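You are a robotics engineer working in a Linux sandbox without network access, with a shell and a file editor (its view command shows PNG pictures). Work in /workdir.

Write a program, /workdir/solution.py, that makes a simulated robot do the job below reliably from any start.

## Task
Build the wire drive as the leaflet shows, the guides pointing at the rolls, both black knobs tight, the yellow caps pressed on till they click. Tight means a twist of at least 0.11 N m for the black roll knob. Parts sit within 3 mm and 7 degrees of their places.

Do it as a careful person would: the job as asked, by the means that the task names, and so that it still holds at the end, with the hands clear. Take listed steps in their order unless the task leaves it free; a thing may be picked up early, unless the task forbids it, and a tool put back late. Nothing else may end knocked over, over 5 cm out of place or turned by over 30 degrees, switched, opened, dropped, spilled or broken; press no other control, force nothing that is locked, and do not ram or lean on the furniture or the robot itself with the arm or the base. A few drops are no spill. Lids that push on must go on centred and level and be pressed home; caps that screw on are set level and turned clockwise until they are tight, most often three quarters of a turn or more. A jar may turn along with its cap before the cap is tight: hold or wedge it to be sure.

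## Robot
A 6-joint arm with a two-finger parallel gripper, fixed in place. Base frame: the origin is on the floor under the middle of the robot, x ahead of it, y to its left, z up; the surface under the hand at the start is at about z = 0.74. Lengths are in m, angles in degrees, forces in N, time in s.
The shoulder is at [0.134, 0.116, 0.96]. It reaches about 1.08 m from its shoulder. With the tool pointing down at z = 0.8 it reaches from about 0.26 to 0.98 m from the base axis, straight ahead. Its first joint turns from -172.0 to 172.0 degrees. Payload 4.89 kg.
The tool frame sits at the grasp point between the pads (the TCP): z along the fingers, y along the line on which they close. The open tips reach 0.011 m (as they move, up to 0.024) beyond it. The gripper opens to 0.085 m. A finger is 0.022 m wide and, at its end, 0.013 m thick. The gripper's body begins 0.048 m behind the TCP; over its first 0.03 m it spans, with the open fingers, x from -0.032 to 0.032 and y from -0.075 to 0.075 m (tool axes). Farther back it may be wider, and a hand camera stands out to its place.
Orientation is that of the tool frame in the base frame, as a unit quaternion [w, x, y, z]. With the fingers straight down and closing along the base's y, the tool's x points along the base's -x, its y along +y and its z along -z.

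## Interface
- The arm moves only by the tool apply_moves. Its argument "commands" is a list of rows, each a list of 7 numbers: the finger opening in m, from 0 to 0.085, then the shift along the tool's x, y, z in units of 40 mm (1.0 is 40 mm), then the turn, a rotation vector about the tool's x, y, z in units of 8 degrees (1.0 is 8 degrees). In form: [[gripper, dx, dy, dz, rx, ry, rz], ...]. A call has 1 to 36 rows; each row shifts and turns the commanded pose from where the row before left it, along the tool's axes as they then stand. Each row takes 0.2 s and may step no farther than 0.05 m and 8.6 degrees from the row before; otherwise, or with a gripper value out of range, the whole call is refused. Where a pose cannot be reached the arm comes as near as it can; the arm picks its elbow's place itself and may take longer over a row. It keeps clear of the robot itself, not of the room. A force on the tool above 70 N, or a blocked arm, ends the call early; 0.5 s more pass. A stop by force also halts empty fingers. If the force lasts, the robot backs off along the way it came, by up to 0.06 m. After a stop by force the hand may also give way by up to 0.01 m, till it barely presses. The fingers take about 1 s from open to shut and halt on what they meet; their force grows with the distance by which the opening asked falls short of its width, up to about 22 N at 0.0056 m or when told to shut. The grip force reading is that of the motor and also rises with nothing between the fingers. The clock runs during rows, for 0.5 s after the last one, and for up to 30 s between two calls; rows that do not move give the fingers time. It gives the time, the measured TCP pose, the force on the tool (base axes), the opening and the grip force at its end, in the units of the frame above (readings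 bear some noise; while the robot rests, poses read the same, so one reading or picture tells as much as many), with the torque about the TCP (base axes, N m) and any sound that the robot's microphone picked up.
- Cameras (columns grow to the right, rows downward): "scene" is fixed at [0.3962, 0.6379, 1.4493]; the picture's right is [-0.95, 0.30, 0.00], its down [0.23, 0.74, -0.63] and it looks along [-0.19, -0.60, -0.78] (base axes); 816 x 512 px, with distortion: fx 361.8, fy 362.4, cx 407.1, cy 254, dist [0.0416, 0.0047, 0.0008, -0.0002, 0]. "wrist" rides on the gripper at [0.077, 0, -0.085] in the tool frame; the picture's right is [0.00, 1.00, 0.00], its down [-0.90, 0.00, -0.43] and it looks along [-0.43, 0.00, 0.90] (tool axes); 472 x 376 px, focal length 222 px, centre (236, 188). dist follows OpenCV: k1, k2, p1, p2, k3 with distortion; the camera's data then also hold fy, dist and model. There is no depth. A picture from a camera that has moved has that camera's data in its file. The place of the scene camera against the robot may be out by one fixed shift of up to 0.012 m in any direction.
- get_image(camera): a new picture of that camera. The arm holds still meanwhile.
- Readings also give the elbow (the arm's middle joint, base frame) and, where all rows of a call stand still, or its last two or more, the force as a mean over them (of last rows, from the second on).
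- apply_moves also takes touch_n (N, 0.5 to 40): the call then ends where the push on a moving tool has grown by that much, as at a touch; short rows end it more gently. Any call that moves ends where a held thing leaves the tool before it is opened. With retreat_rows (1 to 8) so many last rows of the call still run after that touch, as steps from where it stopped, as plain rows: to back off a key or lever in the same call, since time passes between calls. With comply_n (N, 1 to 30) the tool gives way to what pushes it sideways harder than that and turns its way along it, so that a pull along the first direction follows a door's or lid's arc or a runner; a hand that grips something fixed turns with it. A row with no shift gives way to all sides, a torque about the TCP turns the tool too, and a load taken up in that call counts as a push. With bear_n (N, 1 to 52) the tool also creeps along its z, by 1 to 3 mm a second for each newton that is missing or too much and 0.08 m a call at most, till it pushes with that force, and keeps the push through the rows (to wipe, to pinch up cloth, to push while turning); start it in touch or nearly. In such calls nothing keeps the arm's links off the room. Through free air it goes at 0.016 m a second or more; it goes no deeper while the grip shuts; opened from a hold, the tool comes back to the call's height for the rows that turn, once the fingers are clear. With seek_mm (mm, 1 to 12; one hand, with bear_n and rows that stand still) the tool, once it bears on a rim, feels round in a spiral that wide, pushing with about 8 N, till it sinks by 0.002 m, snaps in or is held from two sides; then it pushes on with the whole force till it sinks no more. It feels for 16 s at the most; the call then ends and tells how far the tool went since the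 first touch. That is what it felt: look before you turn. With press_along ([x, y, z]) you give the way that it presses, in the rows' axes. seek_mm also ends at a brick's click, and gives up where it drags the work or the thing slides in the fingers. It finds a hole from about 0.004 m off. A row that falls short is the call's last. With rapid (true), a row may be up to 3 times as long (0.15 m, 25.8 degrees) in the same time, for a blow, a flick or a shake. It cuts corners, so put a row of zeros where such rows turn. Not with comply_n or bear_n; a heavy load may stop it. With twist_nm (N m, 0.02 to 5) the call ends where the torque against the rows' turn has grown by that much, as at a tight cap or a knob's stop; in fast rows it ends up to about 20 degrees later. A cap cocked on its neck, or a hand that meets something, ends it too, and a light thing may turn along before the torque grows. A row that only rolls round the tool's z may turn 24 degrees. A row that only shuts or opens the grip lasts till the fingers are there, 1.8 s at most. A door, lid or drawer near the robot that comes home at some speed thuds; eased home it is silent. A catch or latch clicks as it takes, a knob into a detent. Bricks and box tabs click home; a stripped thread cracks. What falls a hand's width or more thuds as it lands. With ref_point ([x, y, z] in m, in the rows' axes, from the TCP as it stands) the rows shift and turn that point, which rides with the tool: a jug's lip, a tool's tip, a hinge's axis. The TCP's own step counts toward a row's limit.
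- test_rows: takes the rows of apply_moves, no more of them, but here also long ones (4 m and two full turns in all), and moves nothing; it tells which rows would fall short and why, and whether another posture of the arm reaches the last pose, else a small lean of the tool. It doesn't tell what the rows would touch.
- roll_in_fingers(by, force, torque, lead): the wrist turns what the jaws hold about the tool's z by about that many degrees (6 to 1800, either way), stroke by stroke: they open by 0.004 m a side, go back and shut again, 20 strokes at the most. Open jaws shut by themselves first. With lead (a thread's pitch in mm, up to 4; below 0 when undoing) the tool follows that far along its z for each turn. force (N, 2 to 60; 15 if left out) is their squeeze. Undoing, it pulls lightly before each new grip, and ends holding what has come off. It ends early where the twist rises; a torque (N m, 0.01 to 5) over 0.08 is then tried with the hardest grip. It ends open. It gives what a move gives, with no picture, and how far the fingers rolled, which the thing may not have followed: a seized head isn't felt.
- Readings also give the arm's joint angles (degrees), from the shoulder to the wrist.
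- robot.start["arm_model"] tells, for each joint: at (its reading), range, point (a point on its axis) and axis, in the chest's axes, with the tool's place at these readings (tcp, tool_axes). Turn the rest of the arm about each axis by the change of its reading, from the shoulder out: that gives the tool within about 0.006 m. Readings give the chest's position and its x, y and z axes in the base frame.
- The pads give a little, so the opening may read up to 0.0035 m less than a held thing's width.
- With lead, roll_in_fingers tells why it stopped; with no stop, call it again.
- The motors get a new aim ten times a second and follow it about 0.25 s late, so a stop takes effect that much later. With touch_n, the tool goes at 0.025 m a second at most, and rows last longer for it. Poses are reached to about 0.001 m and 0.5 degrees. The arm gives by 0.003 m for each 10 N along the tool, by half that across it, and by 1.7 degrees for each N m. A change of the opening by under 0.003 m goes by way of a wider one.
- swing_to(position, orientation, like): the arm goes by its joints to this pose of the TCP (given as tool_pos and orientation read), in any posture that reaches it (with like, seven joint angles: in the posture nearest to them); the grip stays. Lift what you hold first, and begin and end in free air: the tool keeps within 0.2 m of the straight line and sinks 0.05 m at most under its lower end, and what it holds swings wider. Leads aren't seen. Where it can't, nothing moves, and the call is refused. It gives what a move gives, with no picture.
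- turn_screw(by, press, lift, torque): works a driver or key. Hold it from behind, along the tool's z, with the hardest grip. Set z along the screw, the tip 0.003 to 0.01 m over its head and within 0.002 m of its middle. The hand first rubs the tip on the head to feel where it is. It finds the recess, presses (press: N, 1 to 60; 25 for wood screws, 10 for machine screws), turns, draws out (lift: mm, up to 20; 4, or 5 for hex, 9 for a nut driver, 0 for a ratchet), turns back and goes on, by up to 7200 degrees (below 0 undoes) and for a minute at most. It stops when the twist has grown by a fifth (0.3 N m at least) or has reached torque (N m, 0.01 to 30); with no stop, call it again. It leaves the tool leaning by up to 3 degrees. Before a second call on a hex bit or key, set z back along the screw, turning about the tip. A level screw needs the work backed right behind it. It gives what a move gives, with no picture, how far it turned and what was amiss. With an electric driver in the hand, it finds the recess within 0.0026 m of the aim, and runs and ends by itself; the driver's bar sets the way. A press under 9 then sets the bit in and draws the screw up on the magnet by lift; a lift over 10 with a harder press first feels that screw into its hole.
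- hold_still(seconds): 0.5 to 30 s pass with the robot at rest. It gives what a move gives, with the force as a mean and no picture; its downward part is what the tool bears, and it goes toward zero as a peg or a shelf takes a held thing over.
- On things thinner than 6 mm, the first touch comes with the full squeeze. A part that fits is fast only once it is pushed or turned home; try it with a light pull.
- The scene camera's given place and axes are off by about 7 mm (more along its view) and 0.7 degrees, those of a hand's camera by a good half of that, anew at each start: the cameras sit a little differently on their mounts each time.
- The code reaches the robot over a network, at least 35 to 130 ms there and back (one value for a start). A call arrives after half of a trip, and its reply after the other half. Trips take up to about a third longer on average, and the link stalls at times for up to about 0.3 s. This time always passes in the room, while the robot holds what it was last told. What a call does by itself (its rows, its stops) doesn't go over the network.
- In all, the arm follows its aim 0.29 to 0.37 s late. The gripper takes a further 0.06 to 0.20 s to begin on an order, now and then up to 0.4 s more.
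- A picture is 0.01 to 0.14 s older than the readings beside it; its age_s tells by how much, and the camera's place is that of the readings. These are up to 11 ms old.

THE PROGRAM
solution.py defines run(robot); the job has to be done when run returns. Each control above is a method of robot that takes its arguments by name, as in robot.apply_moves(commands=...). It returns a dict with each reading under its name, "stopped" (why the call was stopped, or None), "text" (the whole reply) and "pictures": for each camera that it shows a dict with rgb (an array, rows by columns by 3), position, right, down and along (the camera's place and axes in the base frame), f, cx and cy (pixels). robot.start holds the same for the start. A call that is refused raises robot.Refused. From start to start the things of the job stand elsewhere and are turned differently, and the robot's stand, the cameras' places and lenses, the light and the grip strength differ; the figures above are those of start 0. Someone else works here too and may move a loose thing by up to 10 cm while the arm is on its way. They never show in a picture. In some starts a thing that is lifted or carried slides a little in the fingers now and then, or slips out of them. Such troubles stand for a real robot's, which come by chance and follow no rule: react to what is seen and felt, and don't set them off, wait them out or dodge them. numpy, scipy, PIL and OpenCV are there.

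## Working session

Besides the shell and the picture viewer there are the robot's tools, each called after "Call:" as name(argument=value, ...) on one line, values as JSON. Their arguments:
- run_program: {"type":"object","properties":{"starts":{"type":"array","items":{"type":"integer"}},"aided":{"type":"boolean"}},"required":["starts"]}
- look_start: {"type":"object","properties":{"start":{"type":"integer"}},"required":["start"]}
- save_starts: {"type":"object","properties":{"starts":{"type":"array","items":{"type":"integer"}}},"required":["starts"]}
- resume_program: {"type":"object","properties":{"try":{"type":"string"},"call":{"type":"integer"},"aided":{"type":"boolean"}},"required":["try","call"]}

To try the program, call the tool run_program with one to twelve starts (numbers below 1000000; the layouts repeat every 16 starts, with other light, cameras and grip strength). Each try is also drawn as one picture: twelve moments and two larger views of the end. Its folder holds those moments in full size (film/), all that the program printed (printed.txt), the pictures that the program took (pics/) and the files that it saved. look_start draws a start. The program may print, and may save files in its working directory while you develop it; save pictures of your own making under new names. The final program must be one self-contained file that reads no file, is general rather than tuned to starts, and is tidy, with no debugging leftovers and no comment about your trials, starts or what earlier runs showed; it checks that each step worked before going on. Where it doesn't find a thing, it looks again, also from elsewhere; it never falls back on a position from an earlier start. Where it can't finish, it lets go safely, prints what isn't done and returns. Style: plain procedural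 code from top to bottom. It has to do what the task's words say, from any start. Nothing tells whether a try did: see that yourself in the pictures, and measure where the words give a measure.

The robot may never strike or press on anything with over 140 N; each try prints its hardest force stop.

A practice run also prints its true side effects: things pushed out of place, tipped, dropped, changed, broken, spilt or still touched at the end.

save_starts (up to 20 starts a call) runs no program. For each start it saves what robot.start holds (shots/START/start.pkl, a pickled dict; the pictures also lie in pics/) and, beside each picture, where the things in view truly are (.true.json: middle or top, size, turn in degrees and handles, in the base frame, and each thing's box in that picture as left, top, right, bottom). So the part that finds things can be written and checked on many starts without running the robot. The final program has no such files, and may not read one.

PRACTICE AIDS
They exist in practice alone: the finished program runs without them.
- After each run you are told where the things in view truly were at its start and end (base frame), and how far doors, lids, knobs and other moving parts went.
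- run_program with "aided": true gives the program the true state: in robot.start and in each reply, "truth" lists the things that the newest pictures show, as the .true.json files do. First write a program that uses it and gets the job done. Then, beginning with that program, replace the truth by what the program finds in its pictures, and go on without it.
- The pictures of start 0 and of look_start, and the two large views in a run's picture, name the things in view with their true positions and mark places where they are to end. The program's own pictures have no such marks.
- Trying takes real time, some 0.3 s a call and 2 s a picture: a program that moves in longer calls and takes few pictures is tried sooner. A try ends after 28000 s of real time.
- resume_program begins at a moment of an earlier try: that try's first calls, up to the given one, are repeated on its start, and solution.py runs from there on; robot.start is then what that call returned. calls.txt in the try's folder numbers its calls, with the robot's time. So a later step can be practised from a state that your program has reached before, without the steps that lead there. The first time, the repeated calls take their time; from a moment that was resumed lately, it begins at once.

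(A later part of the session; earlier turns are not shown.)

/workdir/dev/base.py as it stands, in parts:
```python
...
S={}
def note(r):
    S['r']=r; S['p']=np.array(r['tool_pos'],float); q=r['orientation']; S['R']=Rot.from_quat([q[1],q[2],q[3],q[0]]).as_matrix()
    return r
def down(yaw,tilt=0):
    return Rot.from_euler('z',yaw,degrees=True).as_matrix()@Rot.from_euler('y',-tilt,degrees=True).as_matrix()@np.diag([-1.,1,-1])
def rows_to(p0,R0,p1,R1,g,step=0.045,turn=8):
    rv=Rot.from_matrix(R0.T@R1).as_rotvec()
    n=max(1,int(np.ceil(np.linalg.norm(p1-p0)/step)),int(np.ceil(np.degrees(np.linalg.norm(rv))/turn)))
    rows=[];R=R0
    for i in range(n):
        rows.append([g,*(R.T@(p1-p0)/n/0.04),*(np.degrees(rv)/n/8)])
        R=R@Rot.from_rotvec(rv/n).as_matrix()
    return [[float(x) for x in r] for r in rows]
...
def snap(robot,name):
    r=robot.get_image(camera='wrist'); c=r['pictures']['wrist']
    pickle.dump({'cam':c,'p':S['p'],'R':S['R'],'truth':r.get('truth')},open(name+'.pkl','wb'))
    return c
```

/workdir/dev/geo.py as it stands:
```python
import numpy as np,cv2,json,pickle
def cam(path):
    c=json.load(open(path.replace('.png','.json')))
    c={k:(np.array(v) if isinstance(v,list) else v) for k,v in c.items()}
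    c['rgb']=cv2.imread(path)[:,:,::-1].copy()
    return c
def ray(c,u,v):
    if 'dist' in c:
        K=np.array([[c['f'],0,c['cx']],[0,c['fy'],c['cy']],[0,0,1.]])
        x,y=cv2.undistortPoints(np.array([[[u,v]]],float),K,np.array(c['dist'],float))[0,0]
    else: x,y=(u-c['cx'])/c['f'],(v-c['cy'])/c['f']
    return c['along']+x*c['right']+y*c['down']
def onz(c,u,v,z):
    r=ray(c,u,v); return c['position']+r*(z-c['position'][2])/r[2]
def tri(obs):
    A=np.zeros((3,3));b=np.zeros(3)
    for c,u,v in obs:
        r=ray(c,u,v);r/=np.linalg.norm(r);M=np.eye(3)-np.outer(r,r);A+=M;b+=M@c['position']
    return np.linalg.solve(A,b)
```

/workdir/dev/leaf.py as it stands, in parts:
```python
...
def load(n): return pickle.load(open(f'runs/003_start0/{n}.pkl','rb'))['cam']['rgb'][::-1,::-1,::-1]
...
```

```bash
cd /workdir; cat > dev/t1.py <<'E'
import pickle,numpy as np,glob
from scipy.spatial.transform import Rotation as Rot
np.set_printoptions(suppress=True,linewidth=160)
a=np.arctan2(0.4297,0.903)
def RC(a): return np.array([[0,1,0],[-np.cos(a),0,-np.sin(a)],[-np.sin(a),0,np.cos(a)]]).T
def show(n,c,p,R):
    Rc=np.array([c['right'],c['down'],c['along']]).T
    R2=Rc@RC(a).T
    print(n,((c['position']-p-R2@[.077,0,-.085])*1000).round(1),np.degrees(Rot.from_matrix(R2@R.T).as_rotvec()).round(2),c['age_s'],c['f'],c['cx'],c['cy'],c.get('dist'))
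for s in range(16):
    d=pickle.load(open(f'shots/{s}/start.pkl','rb'));q=d['orientation']
    show(s,d['pictures']['wrist'],np.array(d['tool_pos']),Rot.from_quat([*q[1:],q[0]]).as_matrix())
for f in sorted(glob.glob('runs/00[34]*/*.pkl')):
    d=pickle.load(open(f,'rb'));show(f[-14:],d['cam'],d['p'],d['R'])
E
python3 dev/t1.py
```

```text
0 [-0.9 -0.5 -0.2] [0.02 0.   0.07] 0.119 222.0 236.0 188.0 None
1 [ 1.1  0.5 -0.2] [-0.06 -0.09  0.05] 0.041 222.0 236.0 188.0 None
2 [-0.8  0.3 -0.2] [ 0.05 -0.1   0.01] 0.032 222.0 236.0 188.0 None
3 [ 0.3 -1.2 -0.3] [-0.01 -0.05 -0.04] 0.032 222.0 236.0 188.0 None
4 [-0.7 -0.8 -0.1] [-0.08 -0.03 -0.09] 0.094 222.0 236.0 188.0 None
5 [ 0.8 -1.1 -2.1] [ 0.02  0.11 -0.02] 0.018 222.0 236.0 188.0 None
6 [ 0.2 -0.7 -0.6] [ 0.04 -0.03  0.05] 0.037 222.0 236.0 188.0 None
7 [-0.6 -0.4 -0.1] [ 0.14 -0.14 -0.01] 0.02 222.0 236.0 188.0 None
8 [-0.8 -0.2  0. ] [ 0.04 -0.03 -0.06] 0.02 222.0 236.0 188.0 None
9 [-1.2  0.1 -0.3] [ 0.02  0.11 -0.04] 0.034 222.0 236.0 188.0 None
10 [ 1.2  0.9 -0.1] [-0.02 -0.03 -0.  ] 0.107 222.0 236.0 188.0 None
11 [ 1.  -0.8 -0.1] [ 0.02 -0.06 -0.12] 0.034 222.0 236.0 188.0 None
12 [ 1.7 -0.2  0. ] [ 0.01 -0.1  -0.08] 0.046 222.0 236.0 188.0 None
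13 [-0.4  0.7 -0.1] [-0.02 -0.04 -0.07] 0.016 222.0 236.0 188.0 None
14 [1.3 0.1 0.1] [ 0.06 -0.09 -0.07] 0.102 222.0 236.0 188.0 None
15 [ 0.2  1.3 -0.2] [ 0.09 -0.08 -0.06] 0.045 222.0 236.0 188.0 None
/leaf_0_16.pkl [-0.8 -0.3 -0.6] [-0.03  0.01  0.08] 0.1 222.0 236.0 188.0 None
/leaf_0_26.pkl [-0.6 -0.2 -0.1] [ 0.09 -0.01  0.11] 0.094 222.0 236.0 188.0 None
/leaf_0_36.pkl [-1.  -0.  -0.2] [ 0.02  0.07 -0.01] 0.111 222.0 236.0 188.0 None
0/leaf_0_6.pkl [-0.7  0.1 -0.1] [-0.02 -0.04  0.08] 0.114 222.0 236.0 188.0 None
/leaf_1_16.pkl [-0.4 -0.  -0.2] [ 0.06 -0.01  0.03] 0.099 222.0 236.0 188.0 None
/leaf_1_26.pkl [-0.9  0.1 -0. ] [-0.02  0.12  0.01] 0.098 222.0 236.0 188.0 None
/leaf_1_36.pkl [-0.6 -0.1  0.2] [ 0.02 -0.04  0.06] 0.114 222.0 236.0 188.0 None
0/leaf_1_6.pkl [-0.6 -0.2 -0.2] [ 0.02 -0.04  0.05] 0.115 222.0 236.0 188.0 None
/leaf_2_16.pkl [-0.6 -0.2  0. ] [-0.02 -0.    0.07] 0.105 222.0 236.0 188.0 None
/leaf_2_26.pkl [-0.6 -0.1 -0.1] [0.03 0.02 0.1 ] 0.099 222.0 236.0 188.0 None
/leaf_2_36.pkl [-1.  -0.1 -0.1] [ 0.09 -0.07  0.13] 0.096 222.0 236.0 188.0 None
0/leaf_2_6.pkl [-0.8 -0.2 -0.3] [-0.04  0.03  0.03] 0.089 222.0 236.0 188.0 None
0/leaf_far.pkl [-0.9 -0.5 -0.1] [-0.08  0.01  0.06] 0.094 222.0 236.0 188.0 None
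_start0/b0.pkl [-1.  -0.2 -0.2] [0.08 0.03 0.14] 0.113 222.0 236.0 188.0 None
_start0/b1.pkl [-1.2 -0.2 -0.3] [0.09 0.01 0.06] 0.118 222.0 236.0 188.0 None
_start0/b2.pkl [-1.1 -0.3 -0.3] [-0.01 -0.05  0.14] 0.088 222.0 236.0 188.0 None
_start0/b3.pkl [-1.3 -0.2 -0.1] [0.09 0.03 0.07] 0.095 222.0 236.0 188.0 None
_start0/b4.pkl [-1.3 -0.2  0.2] [-0.03  0.08  0.05] 0.092 222.0 236.0 188.0 None
_start0/b5.pkl [-1.3 -0.2 -0.5] [-0.05 -0.08  0.06] 0.113 222.0 236.0 188.0 None
_start0/b6.pkl [-1.1 -0.8 -0.1] [0.04 0.08 0.18] 0.107 222.0 236.0 188.0 None
_start0/b7.pkl [-1.1 -0.8 -0.3] [-0.1   0.03  0.08] 0.11 222.0 236.0 188.0 None
```

```bash
cd /workdir
python3 -c "
import sys;sys.path.insert(0,'dev')
from geo import *
c=cam('shots/5/pics/000_scene.png')
for u,v in [(1224-816,1199-1024), (1297-816,1241-1024), (1244-816,1336-1024), (1171-816,1293-1024)]: print(onz(c,u,v,0.811))
for t in json.load(open('shots/5/pics/000_scene.true.json'))['things']: print(t['name'],t['centre'],t['yaw'])
print(set((t['name'],tuple(t['size']),tuple(t['foot_top_z'])) for s in range(16) for t in json.load(open(f'shots/{s}/pics/000_scene.true.json'))['things']))
"
```

```text
[0.20596654 0.55952773 0.811     ]
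[0.32453133 0.67019005 0.811     ]
[0.46782503 0.5207301  0.811     ]
[0.35133215 0.41141562 0.811     ]
small pinion [0.125, 0.887, 0.75] 60.0
guide block [-0.005, 0.676, 0.756] 85.0
blue inlet guide [0.399, 0.727, 0.747] 145.0
brass outlet guide [0.574, 0.453, 0.747] -163.0
large gear [-0.065, 0.775, 0.751] 99.0
feed roll [0.17, 0.676, 0.746] 109.0
red pressure arm [0.281, 0.779, 0.749] -44.0
orange tensioner [0.508, 0.473, 0.747] -147.0
large gear [0.355, 0.343, 0.751] -83.0
feed roll [0.591, 0.247, 0.746] 156.0
green pressure arm [0.617, 0.117, 0.749] -178.0
orange tensioner [0.598, 0.349, 0.747] -78.0
black roll knob [0.103, 0.624, 0.749] 124.0
yellow pivot cap [0.198, 0.611, 0.747] 55.0
black roll knob [0.501, 0.23, 0.749] 175.0
yellow pivot cap [0.724, 0.183, 0.747] -112.0
{('green pressure arm', (0.082, 0.054, 0.019), (0.74, 0.759)), ('black roll knob', (0.025, 0.025, 0.019), (0.74, 0.759)), ('guide block', (0.016, 0.014, 0.033), (0.74, 0.773)), ('yellow pivot cap', (0.016, 0.016, 0.014), (0.74, 0.754)), ('blue inlet guide', (0.056, 0.014, 0.014), (0.74, 0.755)), ('brass outlet guide', (0.056, 0.014, 0.014), (0.74, 0.755)), ('red pressure arm', (0.082, 0.054, 0.019), (0.74, 0.759)), ('large gear', (0.047, 0.047, 0.022), (0.74, 0.761)), ('feed roll', (0.037, 0.037, 0.012), (0.74, 0.752)), ('small pinion', (0.028, 0.028, 0.021), (0.74, 0.761)), ('orange tensioner', (0.056, 0.015, 0.015), (0.74, 0.755))}
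```

```bash
cd /workdir; cat dev/base.py > solution.py; cat >> solution.py <<'E'
def gc(robot,p,R,g,step=0.045,turn=8,**kw):
    rows=rows_to(S['cp'],S['cR'],np.array(p,float),R,g,step,turn)
    for i in range(0,len(rows),36):
        r=note(robot.apply_moves(commands=rows[i:i+36],**kw))
        if r['stopped']: print('STOP',r['stopped']);break
    S['cp']=np.array(p,float);S['cR']=R
    return r
def err(): return ((S['p']-S['cp'])*1000).round(1),np.degrees(Rot.from_matrix(S['R']@S['cR'].T).as_rotvec()).round(2)
def run(robot):
    np.set_printoptions(suppress=True)
    note(robot.start);S['cp']=S['p'];S['cR']=S['R']
    th=robot.start['truth']
    def look(name,T,yaw,tilt,dist,row):
        R=down(yaw,tilt)
        al=R@(np.array([-0.43,0,0.903])+(row-188)/222*np.array([-0.903,0,-0.43]));al/=np.linalg.norm(al)
        p=T-al*dist-R@np.array([0.077,0,-0.085])
        r=gc(robot,p,R,0.085);e=err()
        r=note(robot.hold_still(seconds=0.5))
        print(name,p.round(3),*e,*err())
        snap(robot,name)
    for k,i,yaw in [('gear',4,90),('block',1,85),('pinion',0,80),('roll',5,90),('knob',12,70),('red',6,46),('green',10,2),('tens',11,12),('cap',15,10),('brass',3,-73),('blue',2,55+0)]:
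        T=np.array(th[i]['centre'])
        gc(robot,[*S['cp'][:2],0.92],S['cR'],0.085)
        gc(robot,[*T[:2],0.92],down(yaw),0.085)
        if k in('blue',): look(k+'0',T,yaw,-10,0.17,120);continue
        look(k+'0',T,yaw,0,0.12,82)
        look(k+'1',T,yaw,0,0.135,215)
        if k in('gear','block','pinion','red','green','tens','cap','knob'):
            if k!='knob': look(k+'2',T,yaw,22,0.14,225)
    gc(robot,[*S['cp'][:2],0.92],S['cR'],0.085)
    for d in [(.0005,0,0),(.0005,0,0),(-.0005,0,0),(0,.0003,0),(0,.0003,0),(0,0,-.0005),(0,0,0),(0,0,0),(.002,0,0),(-.002,0,0),(0,0,-.02),(0,0,.02)]:
        gc(robot,S['cp']+d,S['cR'],0.085);print(d,*err(),S['r']['contact_force'])
E
```

```text
(no output)
```

Call:
run_program(starts=[5], aided=true)

```text
start 5: the program ran to its end; ended at 122 s after 119 calls; force stops 0; side effects: none; picture: runs/005_start5/film.png
truly, at the start (base frame, m): small pinion middle [0.125, 0.887, 0.75], turned 60.0 degrees; guide block middle [-0.005, 0.676, 0.756], turned 85.0 degrees; blue inlet guide middle [0.399, 0.727, 0.747], turned 145.0 degrees; brass outlet guide middle [0.574, 0.453, 0.747], turned -163.0 degrees; large gear middle [-0.065, 0.775, 0.751], turned 99.0 degrees; feed roll middle [0.17, 0.676, 0.746], turned 109.0 degrees; red pressure arm middle [0.281, 0.779, 0.749], turned -44.0 degrees; orange tensioner middle [0.508, 0.473, 0.747], turned -147.0 degrees; large gear middle [0.355, 0.343, 0.751], turned -83.0 degrees; feed roll middle [0.591, 0.247, 0.746], turned 156.0 degrees; green pressure arm middle [0.617, 0.117, 0.749], turned -178.0 degrees; orange tensioner middle [0.598, 0.349, 0.747], turned -78.0 degrees; black roll knob middle [0.103, 0.624, 0.749], turned 124.0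 degrees; yellow pivot cap middle [0.198, 0.611, 0.747], turned 55.0 degrees; black roll knob middle [0.501, 0.23, 0.749], turned 175.0 degrees; yellow pivot cap middle [0.724, 0.183, 0.747], turned -112.0 degrees
truly, at the end (base frame, m): small pinion middle [0.125, 0.887, 0.75], turned 60.0 degrees; guide block middle [-0.005, 0.676, 0.756], turned 85.0 degrees; blue inlet guide middle [0.399, 0.727, 0.747], turned 145.0 degrees; brass outlet guide middle [0.574, 0.453, 0.747], turned -163.0 degrees; large gear middle [-0.065, 0.775, 0.751], turned 99.0 degrees; feed roll middle [0.17, 0.676, 0.746], turned 109.0 degrees; red pressure arm middle [0.281, 0.779, 0.749], turned -44.0 degrees; orange tensioner middle [0.508, 0.473, 0.747], turned -147.0 degrees; feed roll middle [0.591, 0.247, 0.746], turned 156.0 degrees; green pressure arm middle [0.617, 0.117, 0.749], turned -178.0 degrees; orange tensioner middle [0.598, 0.349, 0.747], turned -78.0 degrees; black roll knob middle [0.103, 0.624, 0.749], turned 124.0 degrees; yellow pivot cap middle [0.198, 0.611, 0.747], turned 55.0 degrees; black roll knob middle [0.501, 0.23, 0.749], turned 175.0 degrees; yellow pivot cap middle [0.724, 0.183, 0.747], turned -112.0 degrees; leaflet middle [0.568, 0.809, 0.873], turned -40.0 degrees
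778] [-11.3 -51.6  88. ] [ 0.16 -0.03  0.21] [-11.1 -51.1  88.1] [0.   0.   0.21]
red0 [0.335 0.834 0.784] [ -7.3 -54.5  90.3] [0.11 0.04 0.01] [ -7.5 -54.8  90.5] [0.11 0.04 0.01]
red1 [0.284 0.782 0.778] [ -7.6 -55.1  89.1] [ 0.3  -0.12  0.01] [ -7.1 -54.8  89. ] [ 0.15 -0.06  0.05]
red2 [0.271 0.769 0.775] [ -8.7 -53.1  88.9] [ 0.38  0.13 -0.01] [ -8.6 -53.   89. ] [0.34 0.21 0.04]
green0 [0.694 0.12  0.784] [-12.2 -52.4  88.4] [0.11 0.23 0.06] [-12.3 -52.5  88.8] [0.11 0.   0.18]
green1 [0.622 0.117 0.778] [-10.1 -51.5  87.4] [ 0.12 -0.34  0.06] [ -9.8 -51.4  87.3] [0.11 0.   0.06]
green2 [0.603 0.117 0.775] [ -8.6 -51.8  87.4] [ 0.01 -0.04 -0.25] [ -9.5 -52.1  87.5] [ 0.01  0.1  -0.25]
tens0 [0.673 0.365 0.782] [ -6.9 -51.   88. ] [ 0.11  0.01 -0.07] [ -6.9 -51.1  88. ] [ 0.11  0.01 -0.07]
tens1 [0.603 0.35  0.776] [ -8.2 -52.3  87.7] [ 0.14 -0.22 -0.07] [ -7.7 -52.3  87.8] [ 0.11  0.01 -0.07]
tens2 [0.584 0.346 0.773] [ -9.  -53.1  87.6] [ 0.25 -0.01 -0.02] [ -9.  -52.9  87.4] [ 0.25 -0.01 -0.02]
cap0 [0.8   0.196 0.782] [ -8.9 -54.9  86.7] [ 0.21  0.25 -0.02] [ -9.1 -55.1  87. ] [ 0.23  0.02 -0.13]
cap1 [0.729 0.184 0.776] [ -8.1 -54.9  87.5] [ 0.36 -0.2  -0.13] [ -7.8 -54.6  87.5] [ 0.23  0.02 -0.13]
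cap2 [0.71  0.181 0.773] [ -8.7 -53.8  87.7] [0.02 0.13 0.06] [ -8.7 -53.6  87.5] [0.01 0.24 0.06]
brass0 [0.597 0.379 0.782] [-10.9 -51.7  87. ] [ 0.32  0.05 -0.33] [-11.  -51.3  87.3] [ 0.18 -0.14 -0.17]
brass1 [0.575 0.449 0.776] [-11.2 -51.9  88.1] [ 0.    0.   -0.33] [-10.8 -52.2  88.2] [ 0.18 -0.14 -0.17]
blue0 [0.437 0.781 0.82 ] [ -9.3 -50.5  88.3] [ 0.03 -0.04 -0.27] [ -9.4 -50.8  88.4] [ 0.03 -0.04 -0.27]
(0.0005, 0, 0) [ -8.2 -53.   89.5] [ 0.03 -0.04 -0.27] [-0.4, 0.4, -0.3]
(0.0005, 0, 0) [ -7.7 -52.4  88.9] [ 0.03 -0.04 -0.27] [-0.1, -0.4, 0.0]
(-0.0005, 0, 0) [ -8.  -52.   88.9] [ 0.03 -0.04 -0.27] [0.2, 0.2, 0.5]
(0, 0.0003, 0) [ -8.  -52.3  88.9] [ 0.03 -0.04 -0.27] [0.2, 0.4, -0.1]
(0, 0.0003, 0) [ -9.1 -52.3  88.7] [ 0.03 -0.04 -0.27] [0.3, 0.1, 0.0]
(0, 0, -0.0005) [ -9.  -52.3  89.2] [ 0.03 -0.04 -0.27] [0.1, 1.0, 0.2]
(0, 0, 0) [ -9.  -52.3  89.2] [ 0.03 -0.04 -0.27] [0.4, 0.0, 0.1]
(0, 0, 0) [ -9.  -52.3  89.2] [ 0.03 -0.04 -0.27] [0.6, -0.6, 0.7]
(0.002, 0, 0) [ -8.5 -51.8  89.4] [ 0.03 -0.04 -0.27] [0.3, -0.3, -1.1]
(-0.002, 0, 0) [ -8.1 -52.7  88.8] [ 0.03 -0.04 -0.27] [0.0, -0.2, 0.3]
(0, 0, -0.02) [ -7.1 -53.4  89. ] [ 0.03 -0.03 -0.22] [-0.7, -0.5, -0.5]
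(0, 0, 0.02) [ -7.6 -53.6  89.3] [ 0.03 -0.04 -0.27] [0.0, 0.1, -0.3]
```

```bash
cd /workdir; head -14 runs/005_start5/printed.txt; cat runs/005_start5/calls.txt | head -24 | tr '\n' ';'
```

```text
gear0 [-0.065  0.852  0.786] [0.7 1.2 0.1] [ 0.    0.   -0.08] [0.8 0.9 0. ] [ 0.16 -0.   -0.08]
gear1 [-0.065  0.78   0.78 ] [-1.  -2.1  0.9] [ 0.16 -0.   -0.08] [-0.9 -2.1  1. ] [ 0.16 -0.   -0.08]
gear2 [-0.065  0.761  0.777] [-0.6  0.1  1.4] [ 0.17  0.19 -0.13] [-0.7 -0.4  1. ] [ 0.02  0.19 -0.13]
block0 [0.002 0.753 0.791] [0.8 0.7 2.4] [-0.17 -0.15 -0.11] [0.9 0.8 1.9] [-0.01 -0.16 -0.11]
block1 [-0.005  0.681  0.785] [-1.   0.3  1.2] [ 0.24 -0.09 -0.11] [-1.1  0.8  1. ] [-0.01 -0.16 -0.11]
block2 [-0.006  0.662  0.782] [-0.6  1.3  0.4] [-0.23 -0.07 -0.13] [-0.5  1.3 -0. ] [-0.31 -0.14 -0.15]
pinion0 [0.138 0.963 0.785] [-12.  -52.9  89.8] [ 0.16 -0.01 -0.14] [-11.9 -53.   90. ] [ 0.16 -0.01 -0.14]
pinion1 [0.126 0.892 0.779] [-10.2 -50.4  90.3] [ 0.32 -0.03 -0.14] [-10.2 -50.5  89.9] [ 0.16 -0.01 -0.14]
pinion2 [0.123 0.873 0.776] [ -9.  -51.3  90.5] [ 0.53  0.03 -0.16] [ -9.  -51.2  90.1] [ 0.44  0.1  -0.06]
roll0 [0.17  0.753 0.781] [ -9.5 -53.3  89. ] [ 0.16 -0.    0.08] [ -9.5 -53.5  89.1] [ 0.32 -0.    0.16]
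roll1 [0.17  0.681 0.775] [ -8.  -53.6  88.6] [ 0.49 -0.    0.16] [ -8.1 -53.2  88.5] [ 0.32 -0.    0.16]
knob0 [0.129 0.696 0.784] [-11.  -53.6  87.8] [-0.25 -0.04  0.21] [-11.  -53.6  88.1] [0.   0.   0.21]
knob1 [0.105 0.628 0.778] [-11.3 -51.6  88. ] [ 0.16 -0.03  0.21] [-11.1 -51.1  88.1] [0.   0.   0.21]
red0 [0.335 0.834 0.784] [ -7.3 -54.5  90.3] [0.11 0.04 0.01] [ -7.5 -54.8  90.5] [0.11 0.04 0.01]
1 1.5 s apply_moves;2 4.9 s apply_moves;3 6.3 s apply_moves;4 7.4 s hold_still;5 7.5 s get_image;6 8.8 s apply_moves;7 9.8 s hold_still;8 9.9 s get_image;9 11.1 s apply_moves;10 12.2 s hold_still;11 12.2 s get_image;12 13.7 s apply_moves;13 15.0 s apply_moves;14 16.4 s apply_moves;15 17.5 s hold_still;16 17.5 s get_image;17 18.6 s apply_moves;18 19.6 s hold_still;19 19.7 s get_image;20 21.0 s apply_moves;21 22.0 s hold_still;22 22.1 s get_image;23 23.6 s apply_moves;24 25.5 s apply_moves;
```

```bash
cd /workdir; python3 -c "
import json,numpy as np,pickle
for s in range(16):
    th={}
    for c in('scene','wrist'):
        for t in json.load(open(f'shots/{s}/pics/000_{c}.true.json'))['things']: th[tuple(t['centre'])]=t
    am=pickle.load(open(f'shots/{s}/start.pkl','rb'))['arm_model']
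    L=sorted([(round(float(np.hypot(t['centre'][0]-.06,t['centre'][1])),3),t['name']) for t in th.values()])
    print(s,len(th),am['point'][0],L[0][0],[l for l in L if l[0]>0.87])
"
python3 -c "
import pickle,cv2,numpy as np
def L(n): return pickle.load(open(f'runs/005_start5/{n}.pkl','rb'))['cam']['rgb'][:,:,::-1]
ims=[]
for k in('gear','block'):
  ims.append(np.hstack([cv2.resize(L(k+str(i))[r-55:r+55,181:291],None,fx=4,fy=4,interpolation=cv2.INTER_CUBIC) for i,r in enumerate((82,215,225))]))
cv2.imwrite('v/a.jpg',np.vstack(ims))"
```

```text
0 16 [0.06, 0.0, 0.0] 0.498 []
1 16 [0.06, 0.0, 0.0] 0.681 [(0.88, 'orange tensioner'), (0.883, 'guide block'), (0.893, 'yellow pivot cap'), (0.903, 'feed roll'), (0.909, 'green pressure arm'), (0.913, 'red pressure arm')]
2 16 [0.06, 0.0, 0.0] 0.532 [(0.945, 'large gear')]
3 16 [0.06, 0.0, 0.0] 0.57 [(0.873, 'blue inlet guide'), (0.911, 'small pinion'), (0.966, 'large gear')]
4 16 [0.06, 0.0, 0.0] 0.427 [(0.892, 'black roll knob'), (0.96, 'orange tensioner'), (1.05, 'green pressure arm')]
5 16 [0.06, 0.0, 0.0] 0.452 [(0.889, 'small pinion')]
6 16 [0.06, 0.0, 0.0] 0.576 [(0.903, 'yellow pivot cap'), (0.924, 'large gear')]
7 14 [0.06, 0.0, 0.0] 0.604 [(0.871, 'green pressure arm'), (0.93, 'blue inlet guide')]
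8 15 [0.06, 0.0, 0.0] 0.651 [(0.874, 'orange tensioner'), (0.904, 'small pinion'), (0.976, 'large gear'), (0.991, 'brass outlet guide')]
9 16 [0.06, 0.0, 0.0] 0.418 [(0.914, 'yellow pivot cap')]
10 16 [0.06, 0.0, 0.0] 0.426 [(0.893, 'yellow pivot cap')]
11 16 [0.06, 0.0, 0.0] 0.477 []
12 16 [0.06, 0.0, 0.0] 0.642 [(0.874, 'yellow pivot cap'), (0.878, 'red pressure arm'), (0.912, 'large gear'), (0.961, 'black roll knob')]
13 16 [0.06, 0.0, 0.0] 0.433 []
14 16 [0.06, 0.0, 0.0] 0.421 []
15 16 [0.06, 0.0, 0.0] 0.407 []
```

View /workdir/v/a.jpg

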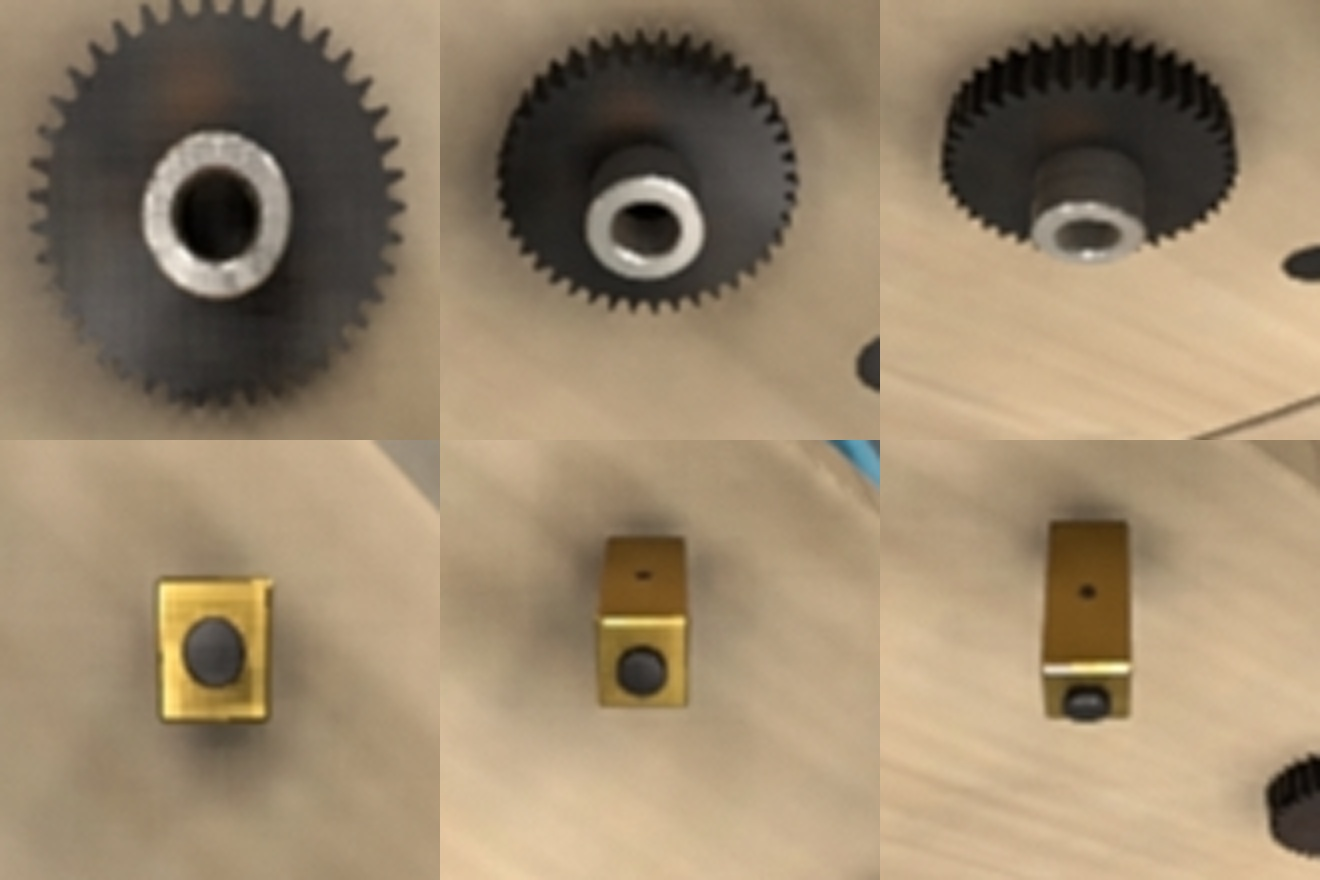

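```bash
cd /workdir; python3 - <<'E'
s=open('solution.py').read()
a=s.index("    for k,i,yaw in [(");
s=s[:a]+'''    for k,i,yaw in [('pinion',0,-10),('roll',5,170),('knob',14,30),('red',6,46),('red_',6,136),('green',10,2),('green_',10,-88),('tens',11,12),('cap',15,10),('brass',3,-73)]:
        T=np.array(th[i]['centre'])
        gc(robot,[*S['cp'][:2],0.86],S['cR'],0.085)
        if k in('knob','red','green'): gc(robot,[*S['cp'][:2],0.90],S['cR'],0.085)
        gc(robot,[*T[:2],S['cp'][2]],down(yaw),0.085)
        look(k+'0',T,yaw,0,0.125,82 if k!='brass' else 110)
        if k=='brass': continue
        look(k+'1',T,yaw,0,0.135,215)
        if k not in('roll',): look(k+'2',T,yaw,22,0.145,225)
    gc(robot,[*S['cp'][:2],0.92],S['cR'],0.085)
'''
s=s.replace("[('pinion',0,-10),('roll',5,170),('knob',14,30),('red',6,46),('red_',6,136),('green',10,2),('green_',10,-88),('tens',11,12),('cap',15,10),('brass',3,-73)]","[('pinion',0,-10),('red',6,136),('knob',14,-40),('roll',9,20),('green',10,2),('green_',10,-88),('tens',11,12),('cap',15,10),('brass',3,-73)]").replace("if k not in('roll',): look","look").replace("if k in('knob','red','green')","if k in('knob',)")
open('solution.py','w').write(s)
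E
```

```text
(no output)
```

Call:
run_program(starts=[5], aided=true)

```text
start 5: the program ran to its end; ended at 99 s after 95 calls; force stops 0; side effects: none; picture: runs/006_start5/film.png
truly, at the start (base frame, m): small pinion middle [0.125, 0.887, 0.75], turned 60.0 degrees; guide block middle [-0.005, 0.676, 0.756], turned 85.0 degrees; blue inlet guide middle [0.399, 0.727, 0.747], turned 145.0 degrees; brass outlet guide middle [0.574, 0.453, 0.747], turned -163.0 degrees; large gear middle [-0.065, 0.775, 0.751], turned 99.0 degrees; feed roll middle [0.17, 0.676, 0.746], turned 109.0 degrees; red pressure arm middle [0.281, 0.779, 0.749], turned -44.0 degrees; orange tensioner middle [0.508, 0.473, 0.747], turned -147.0 degrees; large gear middle [0.355, 0.343, 0.751], turned -83.0 degrees; feed roll middle [0.591, 0.247, 0.746], turned 156.0 degrees; green pressure arm middle [0.617, 0.117, 0.749], turned -178.0 degrees; orange tensioner middle [0.598, 0.349, 0.747], turned -78.0 degrees; black roll knob middle [0.103, 0.624, 0.749], turned 124.0 degrees; yellow pivot cap middle [0.198, 0.611, 0.747], turned 55.0 degrees; black roll knob middle [0.501, 0.23, 0.749], turned 175.0 degrees; yellow pivot cap middle [0.724, 0.183, 0.747], turned -112.0 degrees
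truly, at the end (base frame, m): small pinion middle [0.125, 0.887, 0.75], turned 60.0 degrees; guide block middle [-0.005, 0.676, 0.756], turned 85.0 degrees; blue inlet guide middle [0.399, 0.727, 0.747], turned 145.0 degrees; brass outlet guide middle [0.574, 0.453, 0.747], turned -163.0 degrees; large gear middle [-0.065, 0.775, 0.751], turned 99.0 degrees; feed roll middle [0.17, 0.676, 0.746], turned 109.0 degrees; red pressure arm middle [0.281, 0.779, 0.749], turned -44.0 degrees; orange tensioner middle [0.508, 0.473, 0.747], turned -147.0 degrees; large gear middle [0.355, 0.343, 0.751], turned -83.0 degrees; feed roll middle [0.591, 0.247, 0.746], turned 156.0 degrees; green pressure arm middle [0.617, 0.117, 0.749], turned -178.0 degrees; orange tensioner middle [0.598, 0.349, 0.747], turned -78.0 degrees; black roll knob middle [0.103, 0.624, 0.749], turned 124.0 degrees; yellow pivot cap middle [0.198, 0.611, 0.747], turned 55.0 degrees; black roll knob middle [0.501, 0.23, 0.749], turned 175.0 degrees; yellow pivot cap middle [0.724, 0.183, 0.747], turned -112.0 degrees
pinion0 [0.201 0.874 0.79 ] [0.3 0.1 0.1] [-0.21  0.25  0.02] [0.2 0.2 0.1] [-0.22  0.13  0.02]
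pinion1 [0.13  0.886 0.779] [-1.2 -1.8  1.5] [-0.24 -0.09 -0.1 ] [-1.4 -1.8  1.3] [-0.22  0.13  0.02]
pinion2 [0.107 0.89  0.779] [-1.3 -0.9  0.1] [-0.14  0.02 -0.08] [-1.1 -0.7  0.2] [-0.03  0.01 -0.06]
red0 [0.226 0.833 0.789] [-1.   1.4  2.3] [-0.09 -0.21 -0.05] [-1.2  1.2  2. ] [ 0.11 -0.04 -0.05]
red1 [0.278 0.782 0.778] [-1.9  0.7  1.5] [ 0.11 -0.04 -0.05] [-2.   0.9  1.6] [ 0.11 -0.04 -0.05]
red2 [0.294 0.766 0.778] [-0.9  1.1  0.8] [-0.05 -0.21 -0.17] [-1.2  1.1  0.6] [-0.16 -0.17 -0.15]
knob0 [0.56  0.18  0.789] [ 0.5  1.8 -0.7] [-0.07  0.15  0.23] [ 0.2  2.  -0.4] [0.   0.   0.23]
knob1 [0.505 0.227 0.778] [ 0.5  1.2 -0.1] [-0.15 -0.07  0.23] [ 0.6  1.1 -0.1] [0.   0.   0.23]
knob2 [0.487 0.242 0.778] [ 0.2  1.4 -0.2] [-0.01 -0.07  0.11] [ 0.3  1.1 -0.4] [-0.03 -0.06  0.22]
roll0 [0.663 0.273 0.786] [ 0.2  0.1 -0.7] [0.07 0.25 0.28] [ 0.3  0.2 -0.4] [ 0.25 -0.07  0.17]
roll1 [0.595 0.249 0.775] [ 1.2 -0.8 -0.5] [ 0.25 -0.07  0.17] [ 1.2 -0.5 -0.3] [0.23 0.04 0.17]
roll2 [0.574 0.241 0.775] [ 1.2 -0.1  0.2] [ 0.08 -0.24  0.31] [ 1.2 -0.2  0.2] [ 0.08 -0.24  0.31]
green0 [0.694 0.12  0.789] [-1.9 -0.2 -0.4] [0.11 0.12 0.06] [-2.  -0.3 -0.4] [ 0.12 -0.11  0.06]
green1 [0.622 0.117 0.778] [ 1.3 -0.4  0.3] [ 0.12 -0.34  0.06] [ 1.2 -0.4  0.2] [ 0.12 -0.11  0.06]
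green2 [0.599 0.116 0.778] [ 1.1 -0.1 -0.1] [-0.05 -0.15  0.09] [ 0.9  0.1 -0.5] [-0.05 -0.15  0.09]
green_0 [0.62  0.04  0.789] [-1.   1.6 -2.5] [0.16 0.   0.11] [-0.9  2.2 -2.4] [0.   0.   0.11]
green_1 [0.617 0.112 0.778] [ 0.6  1.6 -3.4] [-0.16 -0.    0.11] [ 0.6  1.2 -3.2] [0.   0.   0.11]
green_2 [0.616 0.135 0.778] [-0.7  1.  -1.7] [ 0.16 -0.12 -0.08] [-0.4  0.8 -1.7] [ 0.32 -0.12 -0.08]
tens0 [0.673 0.365 0.787] [-0.2  0.6 -1.4] [-0.25  0.2   0.06] [ 0.9  0.4 -1.5] [-0.11 -0.01 -0.07]
tens1 [0.603 0.35  0.776] [-1.2  0.5 -0.8] [-0.08 -0.35  0.05] [-0.9  0.6 -1. ] [-0.11 -0.01  0.05]
tens2 [0.58  0.345 0.776] [ 0.4  1.  -1.6] [-0.11 -0.04  0.03] [ 0.3  0.8 -1.3] [-0.22 -0.06  0.  ]
cap0 [0.8   0.196 0.787] [ 0.5 -0.8 -1.9] [0.09 0.24 0.1 ] [ 0.7 -0.9 -1.5] [0.11 0.01 0.1 ]
cap1 [0.729 0.184 0.776] [-2.3  0.6 -1.2] [ 0.13 -0.22  0.1 ] [-2.3  0.6 -1.1] [0.11 0.01 0.1 ]
cap2 [0.706 0.18  0.776] [-0.3 -0.6 -0.7] [ 0.16 -0.2   0.08] [-0.4 -0.4 -1.1] [ 0.15 -0.09  0.08]
brass0 [0.593 0.392 0.786] [ 0.1  0.9 -2.9] [-0.02  0.16  0.09] [ 0.1  1.  -2.5] [-0.02  0.16  0.09]
```

```bash
cd /workdir; python3 -c "
import pickle,cv2,numpy as np
def L(n): return pickle.load(open(f'runs/006_start5/{n}.pkl','rb'))['cam']['rgb'][:,:,::-1]
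def C(n,r,h,w,z): return cv2.resize(L(n)[r-h:r+h,236-w:236+w],None,fx=z,fy=z,interpolation=cv2.INTER_CUBIC)
ims=[]
for k in('pinion','roll','knob','cap'):
  ims.append(np.vstack([C(k+str(i),r,42,42,4) for i,r in enumerate((82,215,225))]))
cv2.imwrite('v/a.jpg',np.hstack(ims))
ims=[]
for k in('red','green_'):
  ims.append(np.hstack([C(k+str(i),r,65,80,3) for i,r in enumerate((78,215,225))]))
ims.append(np.hstack([C('tens0',82,45,80,3),C('tens2',225,45,80,3),C('brass0',110,45,80,3)]))
cv2.imwrite('v/b.jpg',np.vstack(ims))"
```

```text
(no output)
```

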